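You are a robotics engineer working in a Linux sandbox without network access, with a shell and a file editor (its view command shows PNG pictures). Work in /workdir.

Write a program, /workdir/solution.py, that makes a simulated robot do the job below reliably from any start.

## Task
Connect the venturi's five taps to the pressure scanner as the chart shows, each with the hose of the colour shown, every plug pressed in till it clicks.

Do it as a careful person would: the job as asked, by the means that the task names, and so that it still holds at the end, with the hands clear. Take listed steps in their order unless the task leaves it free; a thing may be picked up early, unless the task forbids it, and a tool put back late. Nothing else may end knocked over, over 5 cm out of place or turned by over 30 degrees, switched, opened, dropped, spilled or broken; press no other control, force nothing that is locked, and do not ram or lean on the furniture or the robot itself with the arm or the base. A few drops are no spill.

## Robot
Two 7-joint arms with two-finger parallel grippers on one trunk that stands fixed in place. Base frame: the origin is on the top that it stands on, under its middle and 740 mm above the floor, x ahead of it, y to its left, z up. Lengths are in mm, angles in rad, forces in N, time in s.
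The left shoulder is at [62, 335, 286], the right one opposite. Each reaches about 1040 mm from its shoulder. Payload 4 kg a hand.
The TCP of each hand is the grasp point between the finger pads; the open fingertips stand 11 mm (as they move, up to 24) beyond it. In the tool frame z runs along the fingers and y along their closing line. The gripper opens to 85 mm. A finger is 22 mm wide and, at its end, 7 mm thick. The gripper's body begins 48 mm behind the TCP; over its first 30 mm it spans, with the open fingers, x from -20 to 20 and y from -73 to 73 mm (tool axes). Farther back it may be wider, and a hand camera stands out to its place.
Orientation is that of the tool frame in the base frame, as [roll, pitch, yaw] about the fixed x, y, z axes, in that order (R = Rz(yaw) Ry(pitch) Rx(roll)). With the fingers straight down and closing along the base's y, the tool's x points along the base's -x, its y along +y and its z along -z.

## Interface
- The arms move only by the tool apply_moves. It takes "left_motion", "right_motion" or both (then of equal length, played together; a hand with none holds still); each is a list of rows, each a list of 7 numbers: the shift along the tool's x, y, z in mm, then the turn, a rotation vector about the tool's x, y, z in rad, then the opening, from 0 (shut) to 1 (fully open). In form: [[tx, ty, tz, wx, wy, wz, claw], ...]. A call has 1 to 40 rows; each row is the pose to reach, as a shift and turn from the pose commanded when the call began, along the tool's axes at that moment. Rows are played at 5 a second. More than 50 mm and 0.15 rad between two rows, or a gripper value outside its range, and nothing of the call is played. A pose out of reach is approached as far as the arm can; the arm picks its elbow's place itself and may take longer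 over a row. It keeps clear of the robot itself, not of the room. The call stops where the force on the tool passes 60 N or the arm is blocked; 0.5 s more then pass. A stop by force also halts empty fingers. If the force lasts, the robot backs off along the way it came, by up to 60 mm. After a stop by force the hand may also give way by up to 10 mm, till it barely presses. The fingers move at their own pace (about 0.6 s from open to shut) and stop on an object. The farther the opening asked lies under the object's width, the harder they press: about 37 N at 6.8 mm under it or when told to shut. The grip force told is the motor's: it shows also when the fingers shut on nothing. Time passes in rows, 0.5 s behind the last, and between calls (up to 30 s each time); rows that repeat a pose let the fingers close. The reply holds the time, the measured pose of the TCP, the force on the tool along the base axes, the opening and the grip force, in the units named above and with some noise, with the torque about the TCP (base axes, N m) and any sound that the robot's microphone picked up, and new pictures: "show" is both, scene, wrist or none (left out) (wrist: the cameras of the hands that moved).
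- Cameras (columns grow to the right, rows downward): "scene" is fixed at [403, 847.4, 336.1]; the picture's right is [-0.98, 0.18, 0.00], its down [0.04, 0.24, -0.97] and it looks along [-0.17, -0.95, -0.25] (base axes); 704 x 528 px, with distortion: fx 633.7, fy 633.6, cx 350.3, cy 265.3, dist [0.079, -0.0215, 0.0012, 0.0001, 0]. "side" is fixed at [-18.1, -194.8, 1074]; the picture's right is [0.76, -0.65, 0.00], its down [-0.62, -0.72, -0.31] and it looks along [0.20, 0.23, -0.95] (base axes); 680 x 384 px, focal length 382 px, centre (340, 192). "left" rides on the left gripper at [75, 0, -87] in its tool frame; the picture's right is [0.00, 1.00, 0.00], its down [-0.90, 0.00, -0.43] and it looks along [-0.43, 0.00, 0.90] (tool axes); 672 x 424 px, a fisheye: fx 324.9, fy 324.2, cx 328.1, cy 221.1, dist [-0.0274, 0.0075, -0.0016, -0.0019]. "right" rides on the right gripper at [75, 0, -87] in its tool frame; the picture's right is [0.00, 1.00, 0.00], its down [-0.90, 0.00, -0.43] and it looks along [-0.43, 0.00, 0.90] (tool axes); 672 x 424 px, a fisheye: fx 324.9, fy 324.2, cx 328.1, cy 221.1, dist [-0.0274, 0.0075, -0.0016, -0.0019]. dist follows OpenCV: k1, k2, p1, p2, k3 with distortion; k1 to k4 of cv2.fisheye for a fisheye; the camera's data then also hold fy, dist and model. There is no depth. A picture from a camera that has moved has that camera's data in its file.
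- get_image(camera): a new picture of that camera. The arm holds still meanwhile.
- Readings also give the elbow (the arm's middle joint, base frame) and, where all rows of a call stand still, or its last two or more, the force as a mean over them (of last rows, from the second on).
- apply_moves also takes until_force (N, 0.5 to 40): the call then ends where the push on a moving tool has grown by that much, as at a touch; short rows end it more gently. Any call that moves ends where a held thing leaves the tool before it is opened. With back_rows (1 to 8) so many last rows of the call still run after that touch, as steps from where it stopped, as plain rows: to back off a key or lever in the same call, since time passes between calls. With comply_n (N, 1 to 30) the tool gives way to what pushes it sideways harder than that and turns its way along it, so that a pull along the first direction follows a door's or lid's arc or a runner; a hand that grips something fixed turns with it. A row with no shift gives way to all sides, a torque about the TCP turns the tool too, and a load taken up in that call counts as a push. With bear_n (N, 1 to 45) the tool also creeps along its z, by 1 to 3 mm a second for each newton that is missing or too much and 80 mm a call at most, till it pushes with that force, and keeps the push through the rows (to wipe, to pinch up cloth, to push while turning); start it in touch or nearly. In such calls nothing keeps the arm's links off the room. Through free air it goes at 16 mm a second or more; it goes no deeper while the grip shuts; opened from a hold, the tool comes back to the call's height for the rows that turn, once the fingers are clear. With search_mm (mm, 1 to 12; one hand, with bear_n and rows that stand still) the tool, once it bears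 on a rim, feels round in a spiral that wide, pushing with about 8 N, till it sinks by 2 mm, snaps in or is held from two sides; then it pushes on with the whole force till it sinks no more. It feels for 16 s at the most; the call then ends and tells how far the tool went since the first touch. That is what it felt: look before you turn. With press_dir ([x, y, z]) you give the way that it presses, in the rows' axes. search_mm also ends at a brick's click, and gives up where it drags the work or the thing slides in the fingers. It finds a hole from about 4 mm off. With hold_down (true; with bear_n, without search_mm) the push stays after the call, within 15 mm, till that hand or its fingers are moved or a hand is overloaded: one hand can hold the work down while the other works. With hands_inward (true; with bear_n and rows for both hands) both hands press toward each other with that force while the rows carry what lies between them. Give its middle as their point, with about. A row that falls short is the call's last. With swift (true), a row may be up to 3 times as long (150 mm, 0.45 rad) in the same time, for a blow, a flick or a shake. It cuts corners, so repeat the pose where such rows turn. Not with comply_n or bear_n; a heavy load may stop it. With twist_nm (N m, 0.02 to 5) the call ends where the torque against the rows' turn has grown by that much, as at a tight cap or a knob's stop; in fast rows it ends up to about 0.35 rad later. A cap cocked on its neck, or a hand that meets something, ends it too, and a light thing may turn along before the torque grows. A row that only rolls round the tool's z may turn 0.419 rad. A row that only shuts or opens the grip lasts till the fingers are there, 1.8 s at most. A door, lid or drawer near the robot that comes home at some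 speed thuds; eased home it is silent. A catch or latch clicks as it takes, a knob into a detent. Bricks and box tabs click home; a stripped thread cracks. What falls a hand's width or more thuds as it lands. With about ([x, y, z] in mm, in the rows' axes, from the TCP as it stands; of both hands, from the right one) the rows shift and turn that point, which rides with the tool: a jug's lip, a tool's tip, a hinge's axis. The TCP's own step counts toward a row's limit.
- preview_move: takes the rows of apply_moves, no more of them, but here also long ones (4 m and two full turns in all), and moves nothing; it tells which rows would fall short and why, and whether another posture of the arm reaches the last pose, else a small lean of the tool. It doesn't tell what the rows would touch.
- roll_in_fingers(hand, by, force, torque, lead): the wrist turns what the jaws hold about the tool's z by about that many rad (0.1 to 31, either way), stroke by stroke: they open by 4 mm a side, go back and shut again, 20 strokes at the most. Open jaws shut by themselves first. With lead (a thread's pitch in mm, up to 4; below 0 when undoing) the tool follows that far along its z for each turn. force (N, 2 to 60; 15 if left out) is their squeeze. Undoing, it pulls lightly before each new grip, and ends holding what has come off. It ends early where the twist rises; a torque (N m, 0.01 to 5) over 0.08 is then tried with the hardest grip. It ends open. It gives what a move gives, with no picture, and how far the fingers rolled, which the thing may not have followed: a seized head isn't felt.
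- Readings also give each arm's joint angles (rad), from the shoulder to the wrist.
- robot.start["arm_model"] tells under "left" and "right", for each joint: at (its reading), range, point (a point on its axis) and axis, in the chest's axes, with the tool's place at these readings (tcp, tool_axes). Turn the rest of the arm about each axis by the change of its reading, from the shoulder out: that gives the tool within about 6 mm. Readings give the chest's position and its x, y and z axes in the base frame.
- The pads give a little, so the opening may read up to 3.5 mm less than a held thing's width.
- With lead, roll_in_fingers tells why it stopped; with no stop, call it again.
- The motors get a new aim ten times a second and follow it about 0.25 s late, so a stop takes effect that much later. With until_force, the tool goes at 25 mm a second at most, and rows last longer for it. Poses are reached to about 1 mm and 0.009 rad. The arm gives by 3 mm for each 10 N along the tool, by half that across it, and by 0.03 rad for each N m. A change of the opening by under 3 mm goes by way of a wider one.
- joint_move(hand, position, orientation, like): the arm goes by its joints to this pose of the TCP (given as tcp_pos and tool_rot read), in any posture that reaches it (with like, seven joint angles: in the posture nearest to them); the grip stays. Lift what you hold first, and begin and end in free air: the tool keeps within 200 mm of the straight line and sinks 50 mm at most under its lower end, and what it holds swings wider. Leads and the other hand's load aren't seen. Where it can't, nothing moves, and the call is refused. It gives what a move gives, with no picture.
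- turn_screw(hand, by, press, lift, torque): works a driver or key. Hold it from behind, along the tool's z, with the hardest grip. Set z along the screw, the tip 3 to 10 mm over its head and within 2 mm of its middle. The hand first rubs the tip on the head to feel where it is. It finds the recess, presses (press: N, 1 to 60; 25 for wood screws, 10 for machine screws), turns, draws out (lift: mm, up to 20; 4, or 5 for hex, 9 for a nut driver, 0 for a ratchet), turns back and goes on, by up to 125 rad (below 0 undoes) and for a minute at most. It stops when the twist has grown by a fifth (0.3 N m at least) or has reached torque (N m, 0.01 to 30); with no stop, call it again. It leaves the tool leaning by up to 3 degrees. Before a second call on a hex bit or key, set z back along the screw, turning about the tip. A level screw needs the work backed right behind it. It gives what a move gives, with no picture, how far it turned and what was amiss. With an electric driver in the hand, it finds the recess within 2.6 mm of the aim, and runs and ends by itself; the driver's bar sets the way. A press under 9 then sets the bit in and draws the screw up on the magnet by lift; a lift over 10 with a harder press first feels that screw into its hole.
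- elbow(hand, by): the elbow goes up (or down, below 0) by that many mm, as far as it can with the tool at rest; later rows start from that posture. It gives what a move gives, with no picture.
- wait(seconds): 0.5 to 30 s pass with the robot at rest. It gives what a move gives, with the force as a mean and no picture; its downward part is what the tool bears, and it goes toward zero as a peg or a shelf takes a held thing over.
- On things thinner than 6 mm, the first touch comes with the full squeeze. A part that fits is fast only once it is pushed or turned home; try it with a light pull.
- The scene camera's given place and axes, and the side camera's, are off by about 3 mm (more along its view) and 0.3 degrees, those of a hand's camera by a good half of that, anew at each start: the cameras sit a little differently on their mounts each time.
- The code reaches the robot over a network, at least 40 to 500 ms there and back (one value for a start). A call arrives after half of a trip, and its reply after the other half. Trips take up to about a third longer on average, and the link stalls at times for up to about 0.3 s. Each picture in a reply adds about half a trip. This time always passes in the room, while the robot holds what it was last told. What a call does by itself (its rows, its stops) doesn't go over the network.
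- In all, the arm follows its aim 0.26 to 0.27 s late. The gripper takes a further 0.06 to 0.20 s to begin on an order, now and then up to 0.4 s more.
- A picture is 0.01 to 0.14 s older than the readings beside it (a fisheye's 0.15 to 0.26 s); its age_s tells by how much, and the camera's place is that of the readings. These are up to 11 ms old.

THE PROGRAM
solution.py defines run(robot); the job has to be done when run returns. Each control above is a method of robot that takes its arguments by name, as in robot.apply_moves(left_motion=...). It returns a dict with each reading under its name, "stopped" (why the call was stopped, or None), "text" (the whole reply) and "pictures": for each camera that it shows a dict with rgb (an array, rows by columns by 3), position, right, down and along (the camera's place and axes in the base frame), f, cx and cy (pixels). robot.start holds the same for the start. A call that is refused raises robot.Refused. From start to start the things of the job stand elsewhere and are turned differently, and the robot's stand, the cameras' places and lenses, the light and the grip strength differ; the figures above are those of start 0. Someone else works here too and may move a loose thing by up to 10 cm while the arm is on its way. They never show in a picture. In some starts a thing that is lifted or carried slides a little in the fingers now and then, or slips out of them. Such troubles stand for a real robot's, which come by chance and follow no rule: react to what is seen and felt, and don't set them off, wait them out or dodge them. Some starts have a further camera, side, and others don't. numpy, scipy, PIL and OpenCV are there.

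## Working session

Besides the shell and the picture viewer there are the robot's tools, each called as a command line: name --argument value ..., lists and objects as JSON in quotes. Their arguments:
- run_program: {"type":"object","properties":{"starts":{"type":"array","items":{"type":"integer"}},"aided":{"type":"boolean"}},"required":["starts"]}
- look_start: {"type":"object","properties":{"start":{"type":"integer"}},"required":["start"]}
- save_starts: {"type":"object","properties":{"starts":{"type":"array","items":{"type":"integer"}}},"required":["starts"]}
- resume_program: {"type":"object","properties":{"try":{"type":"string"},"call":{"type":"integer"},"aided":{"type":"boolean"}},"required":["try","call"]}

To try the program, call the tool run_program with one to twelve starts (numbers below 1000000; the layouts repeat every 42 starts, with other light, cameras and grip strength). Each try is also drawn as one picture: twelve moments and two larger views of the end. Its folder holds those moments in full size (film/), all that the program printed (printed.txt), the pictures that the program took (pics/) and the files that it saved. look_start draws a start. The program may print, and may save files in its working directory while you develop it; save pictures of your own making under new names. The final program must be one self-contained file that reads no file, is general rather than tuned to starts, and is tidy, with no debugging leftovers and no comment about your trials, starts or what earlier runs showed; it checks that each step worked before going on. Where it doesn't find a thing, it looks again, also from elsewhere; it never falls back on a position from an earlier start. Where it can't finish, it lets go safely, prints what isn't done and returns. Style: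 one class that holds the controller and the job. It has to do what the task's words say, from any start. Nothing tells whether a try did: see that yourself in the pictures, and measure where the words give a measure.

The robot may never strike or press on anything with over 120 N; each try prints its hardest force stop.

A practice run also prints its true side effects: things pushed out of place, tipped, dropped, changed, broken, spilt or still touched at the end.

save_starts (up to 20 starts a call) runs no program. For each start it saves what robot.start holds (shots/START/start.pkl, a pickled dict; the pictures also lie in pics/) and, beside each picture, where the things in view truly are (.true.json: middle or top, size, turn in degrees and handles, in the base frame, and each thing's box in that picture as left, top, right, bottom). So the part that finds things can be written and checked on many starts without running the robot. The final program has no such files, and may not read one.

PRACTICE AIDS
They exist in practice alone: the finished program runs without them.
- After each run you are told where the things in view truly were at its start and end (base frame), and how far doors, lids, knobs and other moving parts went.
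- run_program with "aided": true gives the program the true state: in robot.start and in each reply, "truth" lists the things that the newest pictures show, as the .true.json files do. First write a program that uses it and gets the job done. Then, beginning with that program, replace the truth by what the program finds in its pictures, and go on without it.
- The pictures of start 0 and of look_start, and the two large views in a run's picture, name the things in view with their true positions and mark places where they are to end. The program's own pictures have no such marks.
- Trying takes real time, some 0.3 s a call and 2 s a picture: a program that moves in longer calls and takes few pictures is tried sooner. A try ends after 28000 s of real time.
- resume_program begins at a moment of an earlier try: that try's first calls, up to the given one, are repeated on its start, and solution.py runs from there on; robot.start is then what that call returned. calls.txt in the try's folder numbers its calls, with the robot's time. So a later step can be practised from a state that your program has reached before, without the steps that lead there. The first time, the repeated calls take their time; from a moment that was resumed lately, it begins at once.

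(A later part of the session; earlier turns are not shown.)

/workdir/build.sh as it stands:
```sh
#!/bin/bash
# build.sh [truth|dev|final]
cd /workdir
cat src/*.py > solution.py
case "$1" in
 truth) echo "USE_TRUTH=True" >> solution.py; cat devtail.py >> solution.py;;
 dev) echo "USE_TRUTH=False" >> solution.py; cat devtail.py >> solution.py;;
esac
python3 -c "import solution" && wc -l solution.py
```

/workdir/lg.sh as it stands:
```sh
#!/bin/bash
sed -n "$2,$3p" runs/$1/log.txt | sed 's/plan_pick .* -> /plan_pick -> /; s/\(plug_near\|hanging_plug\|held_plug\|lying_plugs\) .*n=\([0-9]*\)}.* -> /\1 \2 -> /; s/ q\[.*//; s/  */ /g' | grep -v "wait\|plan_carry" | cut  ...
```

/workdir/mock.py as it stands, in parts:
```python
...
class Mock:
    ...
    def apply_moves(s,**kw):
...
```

View /workdir/runs/042_start422/film.png

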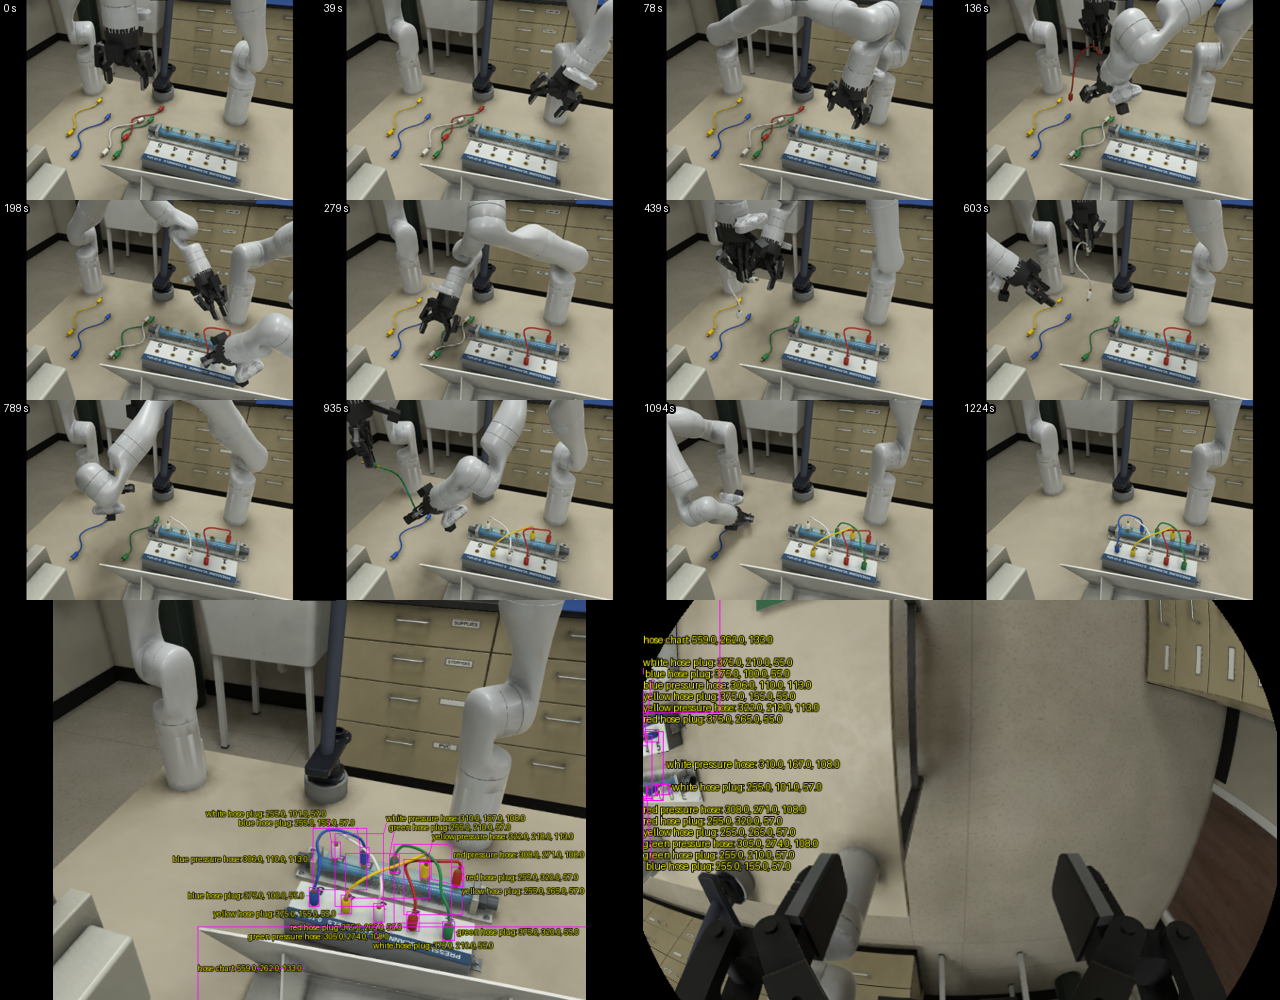

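```bash
cd /workdir && cat vw.py; grep -n "def held_plug" -A28 src/f_see.py; grep -n "def fit_plug" -A50 src/f_see.py | head -90; grep -h "held_plug.*white" runs/04[2]_*/log.txt runs/03[57]_*/log.txt | sed 's/.*-> //' | grep -o "score=[0-9.]*\|None" | sort | uniq -c | tr '\n' ' '
```

```text
from dev import *
# vw.py run cols width n1 n2 ...
d,cols,w=sys.argv[1],int(sys.argv[2]),int(sys.argv[3]); ns=list(map(int,sys.argv[4:]))
cv2.imwrite('tmp/a.png',mont([u8(load(d,n).rgb)[...,::-1] for n in ns],cols,w,ns))
212:def held_plug(view, colour, guess):
213-    """The grip that a hand has on its plug, seen by its own camera."""
214-    view, pose = tinted(view, colour), view.tools[view.hand]
215-    expected, sideways = out_of_tool(guess, pose), pose[1][:, 1]
216-    span = np.arange(-15, 16, 1.5)
217-    centres = expected.centre + level_grid(span, span, 0).reshape(-1, 3) @ frame(sideways, expected.axis).T
218-    axes = apply(turn(np.outer(np.arange(-0.4, 0.41, 0.1), sideways)), expected.axis)
219-    prior = prior_for(expected, sideways, [0.7, 5, 8, 0.02, 0.3])
220-    plug = best_plug(refine_plug(view, g, prior) for g in [expected] + likely_plugs(view, centres, axes, 1))
221-    return plug and Record(**vars(into_tool(plug, pose)), score=plug.score)
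222-
223-
224-def clutter(view, middle):
225-    """Points of the bench top round the middle on which something lies."""
226-    span = np.arange(-100, 101)
227-    grid = level_grid(middle[0] + span, middle[1] + span, middle[2])
228-    pixels = project(view, grid)
229-    rgb, seen = sample(view.rgb, pixels), sample(view.open, pixels) == 1
230-    bench = cv2.medianBlur(np.where(seen[..., None], rgb, np.median(rgb[seen], 0)).clip(1, 255).astype(np.uint8), 61)
231-    relative = cv2.GaussianBlur(rgb / bench, (0, 0), 1)
232-    whiter = relative[..., 2] > np.maximum(1.2, 1.07 * relative[..., 0])
233-    return grid[seen & ((saturation(150 * relative) > 0.18) | whiter)]
234-
235-
236-def handholds(view, colour, plug):
237-    """Where the hose can be taken at a plug on the bench: the plug itself, then pieces of the tube, also askew.
238-
239-    Each tells how far behind the plug it is, the opening with which the fingers fit between it and its neighbours,
240-    whether another hose lies across the tube near it, and a cost.
      1 None       1 score=0.47       2 score=0.49       1 score=0.50       1 score=0.52       1 score=0.53       1 score=0.54       2 score=0.55       3 score=0.56       3 score=0.57       6 score=0.58      17 score=0.59      15 score=0.60      21 score=0.61      18 score=0.62      11 score=0.63      13 score=0.64      23 score=0.65      21 score=0.66      14 score=0.67      16 score=0.68       8 score=0.69       6 score=0.70       5 score=0.71       8 score=0.72       2 score=0.73       4 score=0.75       1 score=0.76       1 score=0.77       2 score=0.78 
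```

```bash
cd /workdir && python3 vw.py 042_start422 3 560 186 190 206 208 210 213 && grep -n "def best_plug" -A8 src/f_see.py; grep -n "def grip_is_good" -A10 src/*.py; ./lg.sh 042_start422 275 330 170 | grep -v " joint "
```

```text
137:def best_plug(plugs, least=0.42):
138-    return max((p for p in plugs if p.score > least), key=lambda p: p.score, default=None)
139-
140-
141-def lying_plugs(view, colour):
142-    """The hose's plugs that are seen lying on the bench."""
143-    view = tinted(view, colour, from_above=True)
144-    grid = level_grid(np.arange(-100, 720, 2.5), np.arange(-520, 520, 2.5), BODY_RADIUS).reshape(-1, 3)
145-    grid = grid[(sample(view.open, project(view, grid)) == 1) & (angle(view.place - grid, UP) < 45)]
src/e_grip.py:45:def grip_is_good(grip):
src/e_grip.py-46-    """Whether a plug that is held like this can be pressed home without the fingers landing first."""
src/e_grip.py-47-    proud = grip.centre @ grip.axis + BODY_HALF - np.array([11, 0, 24]) @ grip.axis
src/e_grip.py-48-    line = grip.centre + np.outer(np.arange(-12.5, 13), grip.axis)
src/e_grip.py-49-    held = ((np.abs(line[:, 0]) < 11) & (line[:, 2] < 24)).sum()
src/e_grip.py-50-    slant = np.degrees(np.arctan2(grip.axis[0], grip.axis[2]))
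src/e_grip.py-51-    return 24 < slant < 55 and proud > 1.5 and held > 5
src/e_grip.py-52-
src/e_grip.py-53-
src/e_grip.py-54-def by_tube(grip):
src/e_grip.py-55-    """Whether the fingers are on the tube, some way from the plug."""
#224 542s apply l [ 320.2 -179.9 249.7] F[ 1. -0. -0.] w40.7 
#225 544s apply l [ 320.1 -179.9 249.2] F[ 0. -0. 0.] w85.7 
>> pick [white]
 = lying_plugs 231 -> [{centre=[ 324.96 -189.98 7.92] axis=[-0.21 -0.98 0. ] score=0.73} {centre=[241.22 -24.02 7.93] axis=[-0.44 0.9 -0.01] score=0.71}] (0.4s)
 = plan_pick -> {hold={centre=[ 324.96 -189.98 7.92] axis=[-0.21 -0.98 0. ] behind=0 index=0 cost=8.93 crossed=False opening=25.00} hand=left grip={centre=[-0.63 0. 25.05
 = plug_near 235 -> {centre=[ 323.12 -190.09 7.05] axis=[-0.19 -0.98 -0. ] score=0.75} (0.1s)
#236 572s apply l [ 327. -172.4 84.8] F[ 0. -1. -0.] w85.7 
 = plug_near 237 -> {centre=[ 323.56 -190.12 5.6 ] axis=[-0.19 -0.98 -0.06] score=0.74} (0.1s)
#238 575s apply l [ 327.6 -173.3 49.1] F[-0. 0. 0.] w24.7 
#239 578s apply l [ 327.3 -173.4 24.7] F[1. 0. 1.] w24.7 {'until_force': 8} 
#240 580s apply l [ 327.5 -173.3 24.9] F[1. 1. 4.] w15.2 
 = held_plug 241 -> {centre=[ 0.29 0.81 23.53] axis=[ 0.56 -0. 0.83] score=0.62} (0.2s)
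#242 585s apply l [ 326. -173.1 303.7] F[1. 0. 0.] w15.2 
>> take_other_end [white left]
 = held_plug 243 -> {centre=[ 0.28 0.76 23.57] axis=[ 0.57 -0. 0.82] score=0.62} (0.2s)
 = plan_meeting [white left {centre=[ 0.28 0.76 23.57] axis=[ 0.57 -0. 0.82] score=0.62} {centre=[-95. 0. 166.35] axis=[0. 0. 1.]}] -> {cost=1.90 socket={left:[254.89 99.
 = hanging_plug 249 -> {centre=[299.63 -23.41 204.95] axis=[ 0.27 -0.09 -0.96] score=0.61} (0.7s)
 = hanging_plug 251 -> {centre=[298.73 -22.47 204.37] axis=[ 0.33 -0.15 -0.93] score=0.59} (0.7s)
 = plan_meeting [white left {centre=[ 0.28 0.76 23.57] axis=[ 0.57 -0. 0.82] score=0.62} {centre=[-97.49 17.37 141.92] axis=[-0.29 -0.22 0.93]}] -> {cost=4.94 socket={lef
 = hanging_plug 258 -> {centre=[393.44 -87.51 179.22] axis=[-0.4 -0.14 -0.91] score=0.58} (0.7s)
#259 630s apply l [458.7 -8.3 322.2] F[ 0. -1. 0.] w15.2 
 = hanging_plug 260 -> {centre=[404.35 -88.9 180.01] axis=[-0.39 -0.06 -0.92] score=0.64} (0.3s)
#261 633s apply r [ 418.2 -140.3 211.7] F[0. 1. 0.] w85.1 
 = hanging_plug 262 -> {centre=[404.19 -88.46 179.76] axis=[-0.39 -0.09 -0.92] score=0.61} (0.2s)
#263 636s apply r [408.6 -95.6 198.6] F[-0. -0. 0.] w85.1 
 = hanging_plug 264 -> {centre=[405.35 -92.03 181.3 ] axis=[-0.4 -0.06 -0.91] score=0.63} (0.2s)
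 = hanging_plug 266 -> {centre=[405.34 -91.91 181.23] axis=[-0.4 -0.05 -0.92] score=0.62} (0.2s)
#267 640s apply r [410. -99.4 199.7] F[-0. 0. -0.] w85.1 
#268 643s apply r [410. -99.3 199.6] F[-0. -1. 0.] w16.0 
 = held_plug 269 -> {centre=[ 6.26 0.01 20.91] axis=[0.56 0.03 0.83] score=0.58} (0.2s)
 = held_plug 270 -> {centre=[ 0.56 0.77 23.17] axis=[0.63 0.01 0.78] score=0.66} (0.2s)
>> plug_in [white]
```

View /workdir/tmp/a.png

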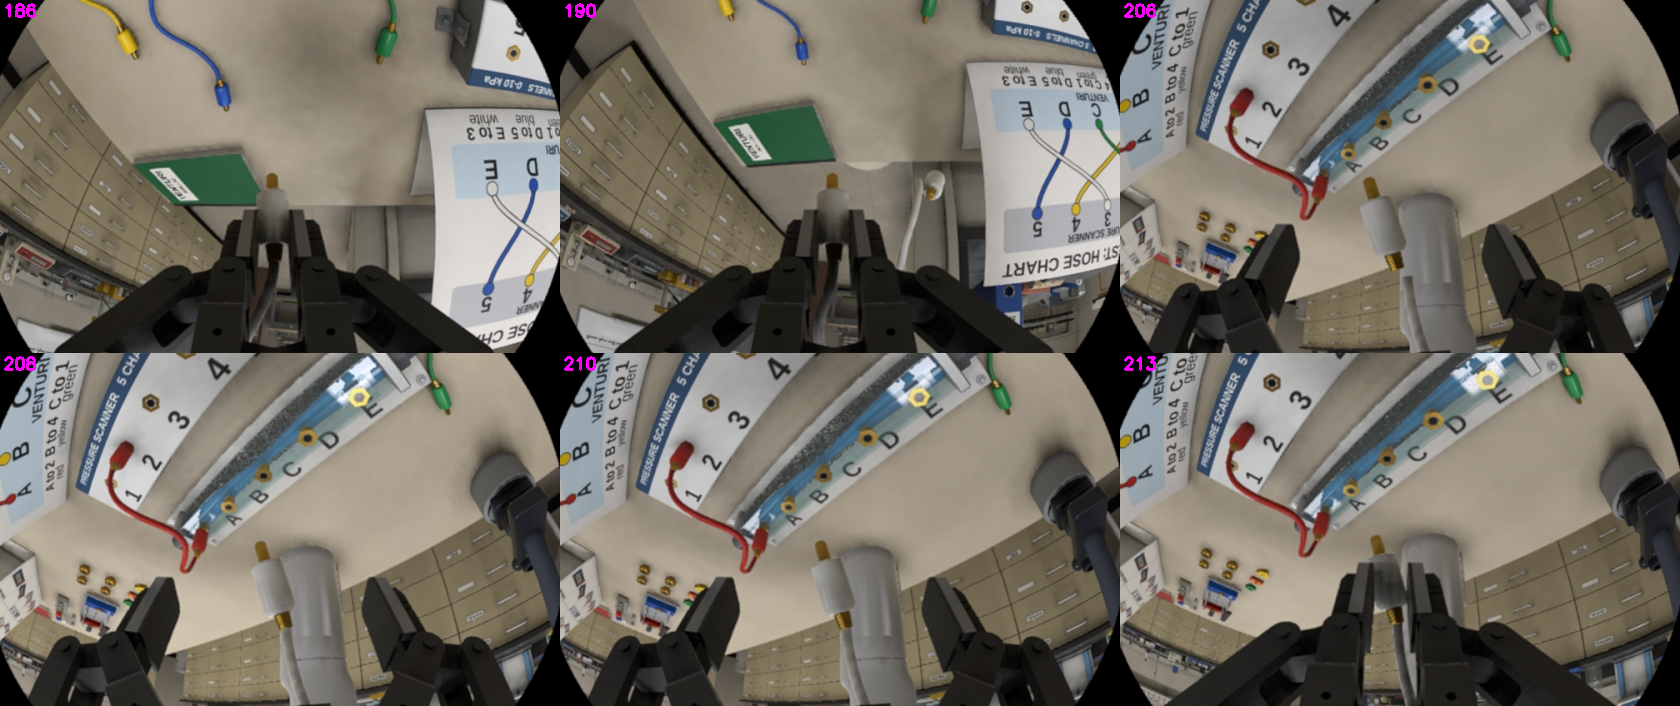

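```bash
cd /workdir && ./build.sh final && cp solution.py old/final043.py && diff old/final038.py solution.py; awk 'length>120' solution.py | wc -l; grep -c "^class " solution.py; grep -n "open(\|pickle\|truth\|imread\|np.load" solution.py; grep -n "^import\|^from" solution.py; python3 -c "
import os
S=[602,6021,15136,25217,42019,84022,168023,336024,672025,840027,924028,966030]
print([s%42 for s in S],[s for s in S if any(d.endswith('_start%d'%s) for d in os.listdir('runs'))])"
```

```text
1640 solution.py
788a789
> SEAT_FORCE = 20.0
1466a1468,1473
>     def seat(self, hand):
>         """A plug clicks a little short of its socket's bottom; pushes it the rest of the way."""
>         missing = SEAT_FORCE - self.reading[hand + "_force"][2]
>         if missing > 2:
>             self.shift(hand, -20 * UP, step=0.8, until_force=min(missing, 26))
> 
1484,1485d1490
<             if self.latched > before and self.height_of(hand) > 1:
<                 self.shift(hand, -10 * UP, step=0.8, until_force=18)
1486a1492
>                 self.seat(hand)
0
1
2:import itertools
3:from types import SimpleNamespace as Record
5:import cv2
6:import numpy as np
7:from scipy import ndimage
8:from scipy.optimize import least_squares, linear_sum_assignment
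9:from scipy.sparse.csgraph import dijkstra
10:from scipy.spatial.transform import Rotation
[14, 15, 16, 17, 19, 22, 23, 24, 25, 27, 28, 30] []
```

run_program --starts '[602,6021,15136,25217,42019,84022,168023,336024,672025,840027,924028,966030]'

```text
start 602: the program ran to its end; ended at 879 s after 367 calls; force stops 0; side effects: none; picture: runs/043_start602/film.png
truly, at the start (base frame, mm): red pressure hose middle [196.0, -173.0, 5.0]; red hose plug middle [100.0, -105.0, 8.0], turned -112.0 degrees; red hose plug middle [312.0, -193.0, 8.0], turned -113.0 degrees; yellow pressure hose middle [266.0, -304.0, 4.0]; yellow hose plug middle [165.0, -245.0, 8.0], turned -107.0 degrees; yellow hose plug middle [383.0, -311.0, 8.0], turned -107.0 degrees; green pressure hose middle [218.0, -30.0, 4.0]; green hose plug middle [111.0, 17.0, 8.0], turned -100.0 degrees; green hose plug middle [335.0, -23.0, 8.0], turned -100.0 degrees; blue pressure hose middle [297.0, -187.0, 4.0]; blue hose plug middle [185.0, -151.0, 8.0], turned -94.0 degrees; blue hose plug middle [413.0, -168.0, 8.0], turned -94.0 degrees; white pressure hose middle [371.0, -107.0, 4.0]; white hose plug middle [255.0, -98.0, 8.0], turned -81.0 degrees; white hose plug middle [480.0, -62.0, 8.0], turned -81.0 degrees; hose chart middle [544.0, 252.0, 133.0], turned -89.0 degrees
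truly, at the end (base frame, mm): red pressure hose middle [308.0, 273.0, 106.0]; red hose plug middle [255.0, 320.0, 57.0], turned -27.0 degrees; red hose plug middle [375.0, 265.0, 55.0], turned -139.0 degrees; yellow pressure hose middle [326.0, 223.0, 108.0]; yellow hose plug middle [375.0, 155.0, 55.0], turned 18.0 degrees; yellow hose plug middle [255.0, 265.0, 57.0], turned 97.0 degrees; green pressure hose middle [324.0, 252.0, 110.0]; green hose plug middle [255.0, 210.0, 57.0], turned -62.0 degrees; green hose plug middle [375.0, 320.0, 55.0], turned -97.0 degrees; blue pressure hose middle [307.0, 113.0, 113.0]; blue hose plug middle [255.0, 155.0, 57.0], turned -85.0 degrees; blue hose plug middle [375.0, 99.0, 55.0], turned 137.0 degrees; white pressure hose middle [324.0, 142.0, 105.0]; white hose plug middle [255.0, 100.0, 57.0], turned -31.0 degrees; white hose plug middle [375.0, 210.0, 55.0], turned -135.0 degrees; cell thumb nut middle [310.0, 665.0, 8.0], turned -90.0 degrees
All five hoses are connected.

start 6021: the program ran to its end; ended at 869 s after 390 calls; force stops 0; side effects: none; picture: runs/043_start6021/film.png
truly, at the start (base frame, mm): red pressure hose middle [325.0, -99.0, 12.0]; red hose plug middle [234.0, -25.0, 8.0], turned -117.0 degrees; red hose plug middle [438.0, -129.0, 8.0], turned -119.0 degrees; yellow pressure hose middle [195.0, -288.0, 4.0]; yellow hose plug middle [82.0, -257.0, 8.0], turned -93.0 degrees; yellow hose plug middle [310.0, -267.0, 8.0], turned -93.0 degrees; green pressure hose middle [190.0, -41.0, 4.0]; green hose plug middle [84.0, 10.0, 8.0], turned -102.0 degrees; green hose plug middle [307.0, -39.0, 8.0], turned -103.0 degrees; blue pressure hose middle [265.0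, -182.0, 4.0]; blue hose plug middle [148.0, -190.0, 8.0], turned -73.0 degrees; blue hose plug middle [365.0, -122.0, 8.0], turned -73.0 degrees; white pressure hose middle [280.0, -89.0, 4.0]; white hose plug middle [163.0, -97.0, 8.0], turned -73.0 degrees; white hose plug middle [381.0, -30.0, 8.0], turned -73.0 degrees; hose chart middle [497.0, 228.0, 133.0], turned -83.0 degrees
truly, at the end (base frame, mm): red pressure hose middle [279.0, 314.0, 94.0]; red hose plug middle [325.0, 265.0, 55.0], turned 41.0 degrees; red hose plug middle [205.0, 320.0, 57.0], turned -13.0 degrees; yellow pressure hose middle [264.0, 209.0, 102.0]; yellow hose plug middle [205.0, 266.0, 58.0], turned -69.0 degrees; yellow hose plug middle [325.0, 155.0, 55.0], turned 119.0 degrees; green pressure hose middle [253.0, 277.0, 108.0]; green hose plug middle [325.0, 320.0, 55.0], turned -180.0 degrees; green hose plug middle [205.0, 210.0, 57.0], turned 101.0 degrees; blue pressure hose middle [254.0, 111.0, 112.0]; blue hose plug middle [205.0, 155.0, 57.0], turned -93.0 degrees; blue hose plug middle [325.0, 100.0, 55.0], turned 150.0 degrees; white pressure hose middle [250.0, 167.0, 95.0]; white hose plug middle [325.0, 210.0, 55.0], turned 166.0 degrees; white hose plug middle [205.0, 100.0, 57.0], turned 159.0 degrees; cell thumb nut middle [325.0, 665.0, 8.0], turned -90.0 degrees
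All five hoses are connected.

start 15136: the program ran to its end; ended at 731 s after 347 calls; force stops 0; side effects: none; picture: runs/043_start15136/film.png
truly, at the start (base frame, mm): red pressure hose middle [207.0, -232.0, 4.0]; red hose plug middle [109.0, -167.0, 8.0], turned -110.0 degrees; red hose plug middle [323.0, -246.0, 8.0], turned -110.0 degrees; yellow pressure hose middle [362.0, -363.0, 4.0]; yellow hose plug middle [257.0, -312.0, 8.0], turned -103.0 degrees; yellow hose plug middle [479.0, -362.0, 8.0], turned -103.0 degrees; green pressure hose middle [240.0, -98.0, 12.0]; green hose plug middle [132.0, -54.0, 8.0], turned -99.0 degrees; green hose plug middle [356.0, -92.0, 8.0], turned -99.0 degrees; blue pressure hose middle [292.0, -294.0, 4.0]; blue hose plug middle [175.0, -267.0, 8.0], turned -92.0 degrees; blue hose plug middle [403.0, -273.0, 8.0], turned -92.0 degrees; white pressure hose middle [308.0, -122.0, 4.0]; white hose plug middle [194.0, -96.0, 8.0], turned -90.0 degrees; white hose plug middle [422.0, -94.0, 8.0], turned -90.0 degrees; hose chart middle [578.0, 82.0, 133.0], turned -88.0 degrees
truly, at the end (base frame, mm): red pressure hose middle [306.0, 220.0, 103.0]; red hose plug middle [255.0, 270.0, 57.0], turned -54.0 degrees; red hose plug middle [375.0, 215.0, 55.0], turned -152.0 degrees; yellow pressure hose middle [317.0, 174.0, 105.0]; yellow hose plug middle [375.0, 105.0, 55.0], turned 107.0 degrees; yellow hose plug middle [255.0, 215.0, 57.0], turned 141.0 degrees; green pressure hose middle [322.0, 202.0, 108.0]; green hose plug middle [255.0, 160.0, 57.0], turned -60.0 degrees; green hose plug middle [375.0, 270.0, 55.0], turned -118.0 degrees; blue pressure hose middle [307.0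, 61.0, 113.0]; blue hose plug middle [255.0, 105.0, 57.0], turned -91.0 degrees; blue hose plug middle [375.0, 50.0, 55.0], turned 178.0 degrees; white pressure hose middle [331.0, 90.0, 90.0]; white hose plug middle [255.0, 50.0, 57.0], turned -5.0 degrees; white hose plug middle [375.0, 159.0, 55.0], turned -33.0 degrees
All five hoses are connected.

start 25217: the program ran to its end; ended at 945 s after 406 calls; force stops 0; side effects: none; picture: runs/043_start25217/film.png
truly, at the start (base frame, mm): red pressure hose middle [346.0, -64.0, 4.0]; red hose plug middle [241.0, -11.0, 8.0], turned -104.0 degrees; red hose plug middle [463.0, -65.0, 8.0], turned -104.0 degrees; yellow pressure hose middle [257.0, -211.0, 7.0]; yellow hose plug middle [140.0, -224.0, 8.0], turned 82.0 degrees; yellow hose plug middle [369.0, -247.0, 8.0], turned 87.0 degrees; green pressure hose middle [224.0, -48.0, 5.0]; green hose plug middle [116.0, -3.0, 8.0], turned -99.0 degrees; green hose plug middle [341.0, -39.0, 9.0], turned -98.0 degrees; blue pressure hose middle [165.0, -254.0, 4.0]; blue hose plug middle [56.0, -208.0, 8.0], turned -100.0 degrees; blue hose plug middle [281.0, -245.0, 8.0], turned -99.0 degrees; white pressure hose middle [258.0, -129.0, 4.0]; white hose plug middle [158.0, -69.0, 8.0], turned -108.0 degrees; white hose plug middle [375.0, -138.0, 8.0], turned -108.0 degrees; venturi logbook middle [578.0, -290.0, 7.0], turned -177.0 degrees
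truly, at the end (base frame, mm): red pressure hose middle [281.0, 313.0, 91.0]; red hose plug middle [325.0, 265.0, 55.0], turned 25.0 degrees; red hose plug middle [205.0, 320.0, 57.0], turned 10.0 degrees; yellow pressure hose middle [272.0, 218.0, 107.0]; yellow hose plug middle [206.0, 265.0, 57.0], turned 137.0 degrees; yellow hose plug middle [325.0, 155.0, 55.0], turned 21.0 degrees; green pressure hose middle [252.0, 278.0, 108.0]; green hose plug middle [325.0, 320.0, 55.0], turned 169.0 degrees; green hose plug middle [205.0, 210.0, 57.0], turned 108.0 degrees; blue pressure hose middle [253.0, 109.0, 98.0]; blue hose plug middle [205.0, 155.0, 57.0], turned -126.0 degrees; blue hose plug middle [325.0, 100.0, 55.0], turned 153.0 degrees; white pressure hose middle [249.0, 168.0, 97.0]; white hose plug middle [325.0, 210.0, 55.0], turned 161.0 degrees; white hose plug middle [205.0, 100.0, 57.0], turned 159.0 degrees; hose chart middle [491.0, 315.0, 133.0], turned -86.0 degrees
Setback: the hose no longer lies free where it was seen
All five hoses are connected.

start 42019: the program ran to its end; ended at 839 s after 365 calls; force stops 0; side effects: none; picture: runs/043_start42019/film.png
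truly, at the start (base frame, mm): red pressure hose middle [201.0, -159.0, 7.0]; red hose plug middle [84.0, -170.0, 8.0], turned -71.0 degrees; red hose plug middle [302.0, -98.0, 8.0], turned -72.0 degrees; yellow pressure hose middle [306.0, -345.0, 4.0]; yellow hose plug middle [190.0, -356.0, 8.0], turned -72.0 degrees; yellow hose plug middle [406.0, -284.0, 8.0], turned -72.0 degrees; green pressure hose middle [319.0, -99.0, 4.0]; green hose plug middle [202.0, -98.0, 8.0], turned -78.0 degrees; green hose plug middle [424.0, -47.0, 8.0], turned -77.0 degrees; blue pressure hose middle [338.0, -249.0, 4.0]; blue hose plug middle [222.0, -230.0, 8.0], turned -86.0 degrees; blue hose plug middle [449.0, -215.0, 8.0], turned -86.0 degrees; white pressure hose middle [217.0, -120.0, 4.0]; white hose plug middle [138.0, -29.0, 8.0], turned -122.0 degrees; white hose plug middle [317.0, -187.0, 8.0], turned -142.0 degrees; hose chart middle [558.0, 134.0, 133.0], turned -91.0 degrees
truly, at the end (base frame, mm): red pressure hose middle [307.0, 218.0, 103.0]; red hose plug middle [255.0, 270.0, 57.0], turned -56.0 degrees; red hose plug middle [375.0, 215.0, 55.0], turned -142.0 degrees; yellow pressure hose middle [330.0, 172.0, 107.0]; yellow hose plug middle [375.0, 105.0, 55.0], turned 3.0 degrees; yellow hose plug middle [255.0, 215.0, 57.0], turned 54.0 degrees; green pressure hose middle [304.0, 227.0, 105.0]; green hose plug middle [375.0, 270.0, 55.0], turned 166.0 degrees; green hose plug middle [254.0, 160.0, 57.0], turned 72.0 degrees; blue pressure hose middle [306.0, 62.0, 113.0]; blue hose plug middle [255.0, 105.0, 57.0], turned -88.0 degrees; blue hose plug middle [375.0, 50.0, 55.0], turned 143.0 degrees; white pressure hose middle [298.0,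 112.0, 101.0]; white hose plug middle [375.0, 160.0, 55.0], turned 167.0 degrees; white hose plug middle [255.0, 50.0, 57.0], turned -142.0 degrees; cell thumb nut middle [310.0, 615.0, 8.0], turned -90.0 degrees
All five hoses are connected.

start 84022: the program ran to its end; ended at 777 s after 350 calls; force stops 0; side effects: none; picture: runs/043_start84022/film.png
truly, at the start (base frame, mm): red pressure hose middle [208.0, -120.0, 4.0]; red hose plug middle [87.0, -130.0, 8.0], turned -67.0 degrees; red hose plug middle [323.0, -82.0, 13.0], turned -90.0 degrees; yellow pressure hose middle [279.0, -374.0, 4.0]; yellow hose plug middle [192.0, -295.0, 8.0], turned -119.0 degrees; yellow hose plug middle [392.0, -406.0, 8.0], turned -119.0 degrees; green pressure hose middle [362.0, -89.0, 3.0]; green hose plug middle [249.0, -54.0, 8.0], turned -94.0 degrees; green hose plug middle [476.0, -77.0, 8.0], turned -96.0 degrees; blue pressure hose middle [261.0, -240.0, 4.0]; blue hose plug middle [157.0, -186.0, 8.0], turned -104.0 degrees; blue hose plug middle [378.0, -241.0, 8.0], turned -103.0 degrees; white pressure hose middle [207.0, -171.0, 7.0]; white hose plug middle [148.0, -67.0, 8.0], turned -134.0 degrees; white hose plug middle [298.0, -248.0, 12.0], turned -148.0 degrees; hose chart middle [550.0, 204.0, 133.0], turned -93.0 degrees
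truly, at the end (base frame, mm): red pressure hose middle [307.0, 219.0, 104.0]; red hose plug middle [255.0, 270.0, 57.0], turned -55.0 degrees; red hose plug middle [375.0, 215.0, 55.0], turned -142.0 degrees; yellow pressure hose middle [327.0, 173.0, 107.0]; yellow hose plug middle [375.0, 105.0, 55.0], turned 14.0 degrees; yellow hose plug middle [255.0, 215.0, 57.0], turned 96.0 degrees; green pressure hose middle [323.0, 208.0, 109.0]; green hose plug middle [255.0, 160.0, 57.0], turned 36.0 degrees; green hose plug middle [375.0, 270.0, 55.0], turned -30.0 degrees; blue pressure hose middle [306.0, 62.0, 111.0]; blue hose plug middle [255.0, 105.0, 57.0], turned -95.0 degrees; blue hose plug middle [375.0, 50.0, 55.0], turned 139.0 degrees; white pressure hose middle [322.0, 88.0, 104.0]; white hose plug middle [255.0, 50.0, 57.0], turned -117.0 degrees; white hose plug middle [375.0, 160.0, 55.0], turned -93.0 degrees; cell thumb nut middle [310.0, 615.0, 8.0], turned -90.0 degrees
All five hoses are connected.

start 168023: the program ran to its end; ended at 1004 s after 418 calls; force stops 0; side effects: none; picture: runs/043_start168023/film.png
truly, at the start (base frame, mm): red pressure hose middle [424.0, -98.0, 4.0]; red hose plug middle [335.0, -21.0, 8.0], turned -117.0 degrees; red hose plug middle [537.0, -126.0, 8.0], turned -117.0 degrees; yellow pressure hose middle [257.0, -340.0, 4.0]; yellow hose plug middle [144.0, -313.0, 8.0], turned -90.0 degrees; yellow hose plug middle [372.0, -314.0, 8.0], turned -90.0 degrees; green pressure hose middle [227.0, -87.0, 4.0]; green hose plug middle [115.0, -55.0, 8.0], turned -93.0 degrees; green hose plug middle [343.0, -66.0, 8.0], turned -93.0 degrees; blue pressure hose middle [331.0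, -262.0, 4.0]; blue hose plug middle [213.0, -267.0, 8.0], turned -74.0 degrees; blue hose plug middle [433.0, -206.0, 8.0], turned -74.0 degrees; white pressure hose middle [188.0, -192.0, 4.0]; white hose plug middle [79.0, -151.0, 8.0], turned -97.0 degrees; white hose plug middle [305.0, -179.0, 8.0], turned -97.0 degrees; hose chart middle [576.0, 142.0, 133.0], turned -96.0 degrees
truly, at the end (base frame, mm): red pressure hose middle [313.0, 264.0, 112.0]; red hose plug middle [255.0, 270.0, 58.0], turned 93.0 degrees; red hose plug middle [375.0, 215.0, 55.0], turned 131.0 degrees; yellow pressure hose middle [326.0, 168.0, 108.0]; yellow hose plug middle [255.0, 215.0, 57.0], turned -48.0 degrees; yellow hose plug middle [375.0, 105.0, 55.0], turned 125.0 degrees; green pressure hose middle [323.0, 203.0, 109.0]; green hose plug middle [255.0, 160.0, 57.0], turned -72.0 degrees; green hose plug middle [375.0, 270.0, 55.0], turned -107.0 degrees; blue pressure hose middle [304.0, 58.0, 111.0]; blue hose plug middle [255.0, 105.0, 57.0], turned -92.0 degrees; blue hose plug middle [375.0, 49.0, 55.0], turned 162.0 degrees; white pressure hose middle [331.0, 90.0, 94.0]; white hose plug middle [255.0, 50.0, 57.0], turned -15.0 degrees; white hose plug middle [375.0, 160.0, 55.0], turned -30.0 degrees; cell thumb nut middle [310.0, 615.0, 8.0], turned -90.0 degrees
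All five hoses are connected.

start 336024: the program ran to its end; ended at 844 s after 380 calls; force stops 0; side effects: none; picture: runs/043_start336024/film.png
truly, at the start (base frame, mm): red pressure hose middle [206.0, -174.0, 4.0]; red hose plug middle [92.0, -146.0, 8.0], turned -91.0 degrees; red hose plug middle [320.0, -149.0, 8.0], turned -91.0 degrees; yellow pressure hose middle [304.0, -276.0, 4.0]; yellow hose plug middle [188.0, -268.0, 8.0], turned -81.0 degrees; yellow hose plug middle [413.0, -232.0, 8.0], turned -81.0 degrees; green pressure hose middle [205.0, -58.0, 4.0]; green hose plug middle [85.0, -58.0, 8.0], turned -78.0 degrees; green hose plug middle [308.0, -10.0, 8.0], turned -78.0 degrees; blue pressure hose middle [212.0, -228.0, 4.0]; blue hose plug middle [104.0, -182.0, 8.0], turned -100.0 degrees; blue hose plug middle [329.0, -222.0, 8.0], turned -100.0 degrees; white pressure hose middle [270.0, -128.0, 4.0]; white hose plug middle [167.0, -78.0, 8.0], turned -103.0 degrees; white hose plug middle [390.0, -130.0, 8.0], turned -103.0 degrees; hose chart middle [511.0, 209.0, 133.0], turned -87.0 degrees
truly, at the end (base frame, mm): red pressure hose middle [280.0, 314.0, 92.0]; red hose plug middle [325.0, 265.0, 55.0], turned 29.0 degrees; red hose plug middle [205.0, 320.0, 57.0], turned 11.0 degrees; yellow pressure hose middle [274.0, 222.0, 104.0]; yellow hose plug middle [325.0, 155.0, 55.0], turned 106.0 degrees; yellow hose plug middle [205.0, 265.0, 57.0], turned 67.0 degrees; green pressure hose middle [274.0, 251.0, 106.0]; green hose plug middle [205.0, 210.0, 57.0], turned -74.0 degrees; green hose plug middle [325.0, 320.0, 55.0], turned -108.0 degrees; blue pressure hose middle [257.0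, 113.0, 114.0]; blue hose plug middle [205.0, 155.0, 57.0], turned -81.0 degrees; blue hose plug middle [325.0, 100.0, 55.0], turned 139.0 degrees; white pressure hose middle [250.0, 168.0, 100.0]; white hose plug middle [325.0, 210.0, 55.0], turned 154.0 degrees; white hose plug middle [205.0, 100.0, 57.0], turned 160.0 degrees; orange bar baffle middle [190.0, 700.0, 5.0], turned -100.0 degrees
All five hoses are connected.

start 672025: the program ran to its end; ended at 822 s after 360 calls; force stops 0; side effects: none; picture: runs/043_start672025/film.png
truly, at the start (base frame, mm): red pressure hose middle [368.0, -107.0, 11.0]; red hose plug middle [281.0, -28.0, 8.0], turned -120.0 degrees; red hose plug middle [480.0, -140.0, 8.0], turned -119.0 degrees; yellow pressure hose middle [294.0, -299.0, 4.0]; yellow hose plug middle [178.0, -296.0, 8.0], turned -78.0 degrees; yellow hose plug middle [401.0, -250.0, 8.0], turned -78.0 degrees; green pressure hose middle [264.0, -55.0, 4.0]; green hose plug middle [147.0, -45.0, 8.0], turned -82.0 degrees; green hose plug middle [373.0, -11.0, 8.0], turned -82.0 degrees; blue pressure hose middle [260.0, -178.0, 4.0]; blue hose plug middle [148.0, -145.0, 8.0], turned -93.0 degrees; blue hose plug middle [375.0, -157.0, 8.0], turned -93.0 degrees; white pressure hose middle [221.0, -128.0, 4.0]; white hose plug middle [110.0, -92.0, 8.0], turned -95.0 degrees; white hose plug middle [337.0, -110.0, 8.0], turned -95.0 degrees; venturi logbook middle [578.0, -290.0, 7.0], turned -177.0 degrees
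truly, at the end (base frame, mm): red pressure hose middle [252.0, 270.0, 101.0]; red hose plug middle [205.0, 320.0, 57.0], turned -80.0 degrees; red hose plug middle [325.0, 265.0, 55.0], turned -154.0 degrees; yellow pressure hose middle [276.0, 219.0, 107.0]; yellow hose plug middle [205.0, 265.0, 57.0], turned -33.0 degrees; yellow hose plug middle [325.0, 155.0, 55.0], turned 119.0 degrees; green pressure hose middle [278.0, 257.0, 108.0]; green hose plug middle [205.0, 210.0, 57.0], turned 30.0 degrees; green hose plug middle [325.0, 320.0, 55.0], turned -14.0 degrees; blue pressure hose middle [255.0, 112.0, 110.0]; blue hose plug middle [204.0, 155.0, 58.0], turned -84.0 degrees; blue hose plug middle [325.0, 100.0, 55.0], turned 137.0 degrees; white pressure hose middle [248.0, 169.0, 99.0]; white hose plug middle [325.0, 210.0, 55.0], turned 156.0 degrees; white hose plug middle [205.0, 100.0, 57.0], turned 160.0 degrees; cell thumb nut middle [325.0, 665.0, 8.0], turned -90.0 degrees
All five hoses are connected.

start 840027: the program ran to its end; ended at 812 s after 351 calls; force stops 0; side effects: none; picture: runs/043_start840027/film.png
truly, at the start (base frame, mm): red pressure hose middle [378.0, -139.0, 4.0]; red hose plug middle [283.0, -69.0, 8.0], turned -113.0 degrees; red hose plug middle [493.0, -159.0, 8.0], turned -114.0 degrees; yellow pressure hose middle [256.0, -331.0, 4.0]; yellow hose plug middle [144.0, -297.0, 8.0], turned -94.0 degrees; yellow hose plug middle [371.0, -312.0, 8.0], turned -94.0 degrees; green pressure hose middle [206.0, -110.0, 4.0]; green hose plug middle [112.0, -40.0, 8.0], turned -114.0 degrees; green hose plug middle [321.0, -130.0, 8.0], turned -113.0 degrees; blue pressure hose middle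 [358.0, -252.0, 4.0]; blue hose plug middle [241.0, -250.0, 8.0], turned -78.0 degrees; blue hose plug middle [464.0, -201.0, 8.0], turned -78.0 degrees; white pressure hose middle [329.0, -81.0, 16.0]; white hose plug middle [215.0, -90.0, 8.0], turned 85.0 degrees; white hose plug middle [428.0, -137.0, 8.0], turned 71.0 degrees; hose chart middle [584.0, 198.0, 133.0], turned -92.0 degrees
truly, at the end (base frame, mm): red pressure hose middle [307.0, 221.0, 108.0]; red hose plug middle [255.0, 270.0, 57.0], turned -55.0 degrees; red hose plug middle [375.0, 215.0, 55.0], turned -158.0 degrees; yellow pressure hose middle [318.0, 162.0, 111.0]; yellow hose plug middle [255.0, 215.0, 57.0], turned -36.0 degrees; yellow hose plug middle [375.0, 105.0, 55.0], turned 143.0 degrees; green pressure hose middle [323.0, 207.0, 111.0]; green hose plug middle [255.0, 160.0, 57.0], turned 36.0 degrees; green hose plug middle [375.0, 270.0, 55.0], turned -48.0 degrees; blue pressure hose middle [305.0, 59.0, 112.0]; blue hose plug middle [255.0, 105.0, 57.0], turned -91.0 degrees; blue hose plug middle [375.0, 50.0, 55.0], turned 165.0 degrees; white pressure hose middle [304.0, 119.0, 106.0]; white hose plug middle [255.0, 50.0, 57.0], turned 85.0 degrees; white hose plug middle [375.0, 160.0, 55.0], turned 166.0 degrees; cell thumb nut middle [310.0, 615.0, 8.0], turned -90.0 degrees
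All five hoses are connected.

start 924028: the program ran to its end; ended at 881 s after 368 calls; force stops 0; side effects: none; picture: runs/043_start924028/film.png
truly, at the start (base frame, mm): red pressure hose middle [373.0, -225.0, 12.0]; red hose plug middle [254.0, -208.0, 8.0], turned -86.0 degrees; red hose plug middle [486.0, -195.0, 8.0], turned -89.0 degrees; yellow pressure hose middle [355.0, -364.0, 4.0]; yellow hose plug middle [249.0, -315.0, 8.0], turned -102.0 degrees; yellow hose plug middle [472.0, -362.0, 8.0], turned -102.0 degrees; green pressure hose middle [406.0, -112.0, 4.0]; green hose plug middle [294.0, -144.0, 8.0], turned -61.0 degrees; green hose plug middle [493.0, -33.0, 8.0], turned -61.0 degrees; blue pressure hose middle [311.0, -213.0, 9.0]; blue hose plug middle [203.0, -171.0, 8.0], turned -99.0 degrees; blue hose plug middle [428.0, -208.0, 8.0], turned -102.0 degrees; white pressure hose middle [233.0, -65.0, 4.0]; white hose plug middle [118.0, -41.0, 8.0], turned -89.0 degrees; white hose plug middle [346.0, -35.0, 8.0], turned -89.0 degrees; hose chart middle [572.0, 236.0, 133.0], turned -94.0 degrees
truly, at the end (base frame, mm): red pressure hose middle [321.0, 221.0, 106.0]; red hose plug middle [255.0, 270.0, 57.0], turned -59.0 degrees; red hose plug middle [375.0, 215.0, 55.0], turned -47.0 degrees; yellow pressure hose middle [329.0, 173.0, 107.0]; yellow hose plug middle [375.0, 105.0, 55.0], turned 14.0 degrees; yellow hose plug middle [255.0, 214.0, 57.0], turned 75.0 degrees; green pressure hose middle [305.0, 227.0, 108.0]; green hose plug middle [375.0, 270.0, 55.0], turned 164.0 degrees; green hose plug middle [254.0, 160.0, 57.0], turned 74.0 degrees; blue pressure hose middle [303.0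, 63.0, 111.0]; blue hose plug middle [255.0, 105.0, 57.0], turned -83.0 degrees; blue hose plug middle [375.0, 50.0, 55.0], turned 153.0 degrees; white pressure hose middle [305.0, 114.0, 99.0]; white hose plug middle [375.0, 160.0, 55.0], turned -151.0 degrees; white hose plug middle [255.0, 50.0, 57.0], turned 87.0 degrees; cell thumb nut middle [375.0, 615.0, 8.0], turned -90.0 degrees
All five hoses are connected.

start 966030: the program ran to its end; ended at 792 s after 365 calls; force stops 0; side effects: none; picture: runs/043_start966030/film.png
truly, at the start (base frame, mm): red pressure hose middle [194.0, -54.0, 7.0]; red hose plug middle [77.0, -38.0, 8.0], turned -84.0 degrees; red hose plug middle [308.0, -21.0, 8.0], turned -88.0 degrees; yellow pressure hose middle [329.0, -290.0, 4.0]; yellow hose plug middle [212.0, -289.0, 8.0], turned -78.0 degrees; yellow hose plug middle [435.0, -240.0, 8.0], turned -78.0 degrees; green pressure hose middle [288.0, -41.0, 4.0]; green hose plug middle [179.0, -1.0, 8.0], turned -97.0 degrees; green hose plug middle [405.0, -28.0, 8.0], turned -97.0 degrees; blue pressure hose middle [255.0, -239.0, 4.0]; blue hose plug middle [139.0, -225.0, 8.0], turned -84.0 degrees; blue hose plug middle [365.0, -200.0, 8.0], turned -84.0 degrees; white pressure hose middle [253.0, -137.0, 4.0]; white hose plug middle [138.0, -157.0, 8.0], turned -67.0 degrees; white hose plug middle [347.0, -68.0, 8.0], turned -67.0 degrees; hose chart middle [498.0, 224.0, 133.0], turned -95.0 degrees
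truly, at the end (base frame, mm): red pressure hose middle [282.0, 314.0, 98.0]; red hose plug middle [325.0, 265.0, 55.0], turned 14.0 degrees; red hose plug middle [205.0, 320.0, 57.0], turned 21.0 degrees; yellow pressure hose middle [266.0, 223.0, 104.0]; yellow hose plug middle [325.0, 155.0, 55.0], turned 118.0 degrees; yellow hose plug middle [205.0, 265.0, 57.0], turned 145.0 degrees; green pressure hose middle [277.0, 257.0, 106.0]; green hose plug middle [205.0, 210.0, 57.0], turned 31.0 degrees; green hose plug middle [325.0, 320.0, 55.0], turned -32.0 degrees; blue pressure hose middle [257.0, 112.0, 111.0]; blue hose plug middle [205.0, 155.0, 57.0], turned -88.0 degrees; blue hose plug middle [325.0, 99.0, 55.0], turned 131.0 degrees; white pressure hose middle [273.0, 146.0, 100.0]; white hose plug middle [205.0, 100.0, 57.0], turned -17.0 degrees; white hose plug middle [325.0, 210.0, 55.0], turned -138.0 degrees; cell thumb nut middle [325.0, 665.0, 8.0], turned -90.0 degrees
All five hoses are connected.
```

View /workdir/runs/043_start672025/film.png

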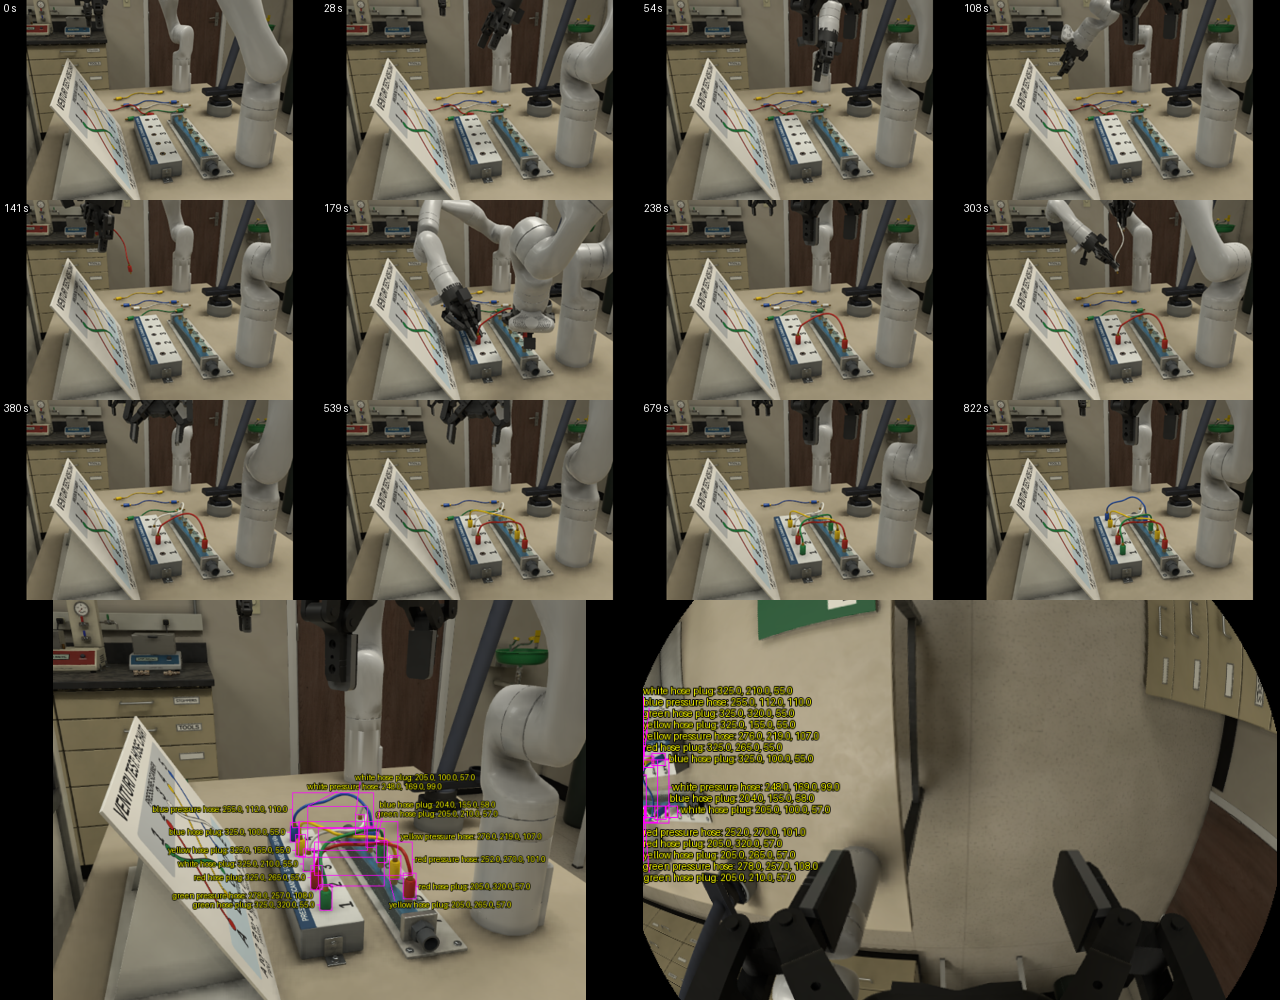

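```bash
cd /workdir; tail -42 runs/043_start672025/calls.txt | tr '\n' ';'
```

```text
319 723.3 s get_image;320 725.2 s apply_moves;321 725.4 s get_image;322 726.8 s apply_moves;323 728.9 s apply_moves;324 729.0 s get_image;325 729.5 s get_image;326 734.0 s apply_moves;327 735.9 s apply_moves;328 736.0 s get_image;329 737.8 s apply_moves;330 741.0 s apply_moves;331 745.2 s apply_moves;332 748.5 s apply_moves;333 748.7 s get_image;334 750.4 s apply_moves;335 753.5 s apply_moves;336 756.9 s apply_moves;337 761.6 s apply_moves;338 763.1 s apply_moves;339 767.8 s apply_moves;340 769.7 s apply_moves;341 774.4 s apply_moves;342 776.5 s apply_moves;343 778.0 s apply_moves;344 785.9 s joint_move;345 788.8 s joint_move;346 791.4 s joint_move;347 793.9 s joint_move;348 796.7 s joint_move;349 797.9 s wait;350 798.0 s get_image;351 802.1 s joint_move;352 805.9 s joint_move;353 807.0 s wait;354 807.2 s get_image;355 810.7 s joint_move;356 813.7 s joint_move;357 814.9 s wait;358 815.1 s get_image;359 818.5 s joint_move;360 821.5 s joint_move;
```

```bash
cd /workdir && cat > solution.py <<'EOF'
import numpy as np
from scipy.spatial.transform import Rotation
def show(tag, r, h):
    print('==', tag, r.get('clock'), (r.get('stopped') or '')[:20], *[r.get(h + k) for k in ('_tcp_pos', '_force', '_grip_width')], [l for l in r['text'].split('\n') if l.startswith('heard')],
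      [[t[k] for k in ('centre', 'tilt')] for t in r.get('truth', []) if t['name'] == 'blue hose plug' and t['centre'][0] < 280][:1])
def run(robot):
    r = robot.start
    h = min(('left', 'right'), key=lambda h: r[h + '_tcp_pos'][0])
    show('start ' + h, r, h)
    for d, f in ((1, 5), (-1, 20), (-1, 26), (-1, 32)):
        R = Rotation.from_euler('xyz', r[h + '_tool_rot']).as_matrix()
        rows = [list(np.array([0, 0, d * (0.77 if d < 0 else 0.3) * k]) @ R) + [0, 0, 0, 0] for k in range(1, 33)]
        r = robot.apply_moves(**{h + '_motion': rows}, show='wrist', until_force=min(40, max(1, f + d * r[h + '_force'][2])))
        show(f'after {d} {f}', r, h)
EOF
```

```text
(no output)
```

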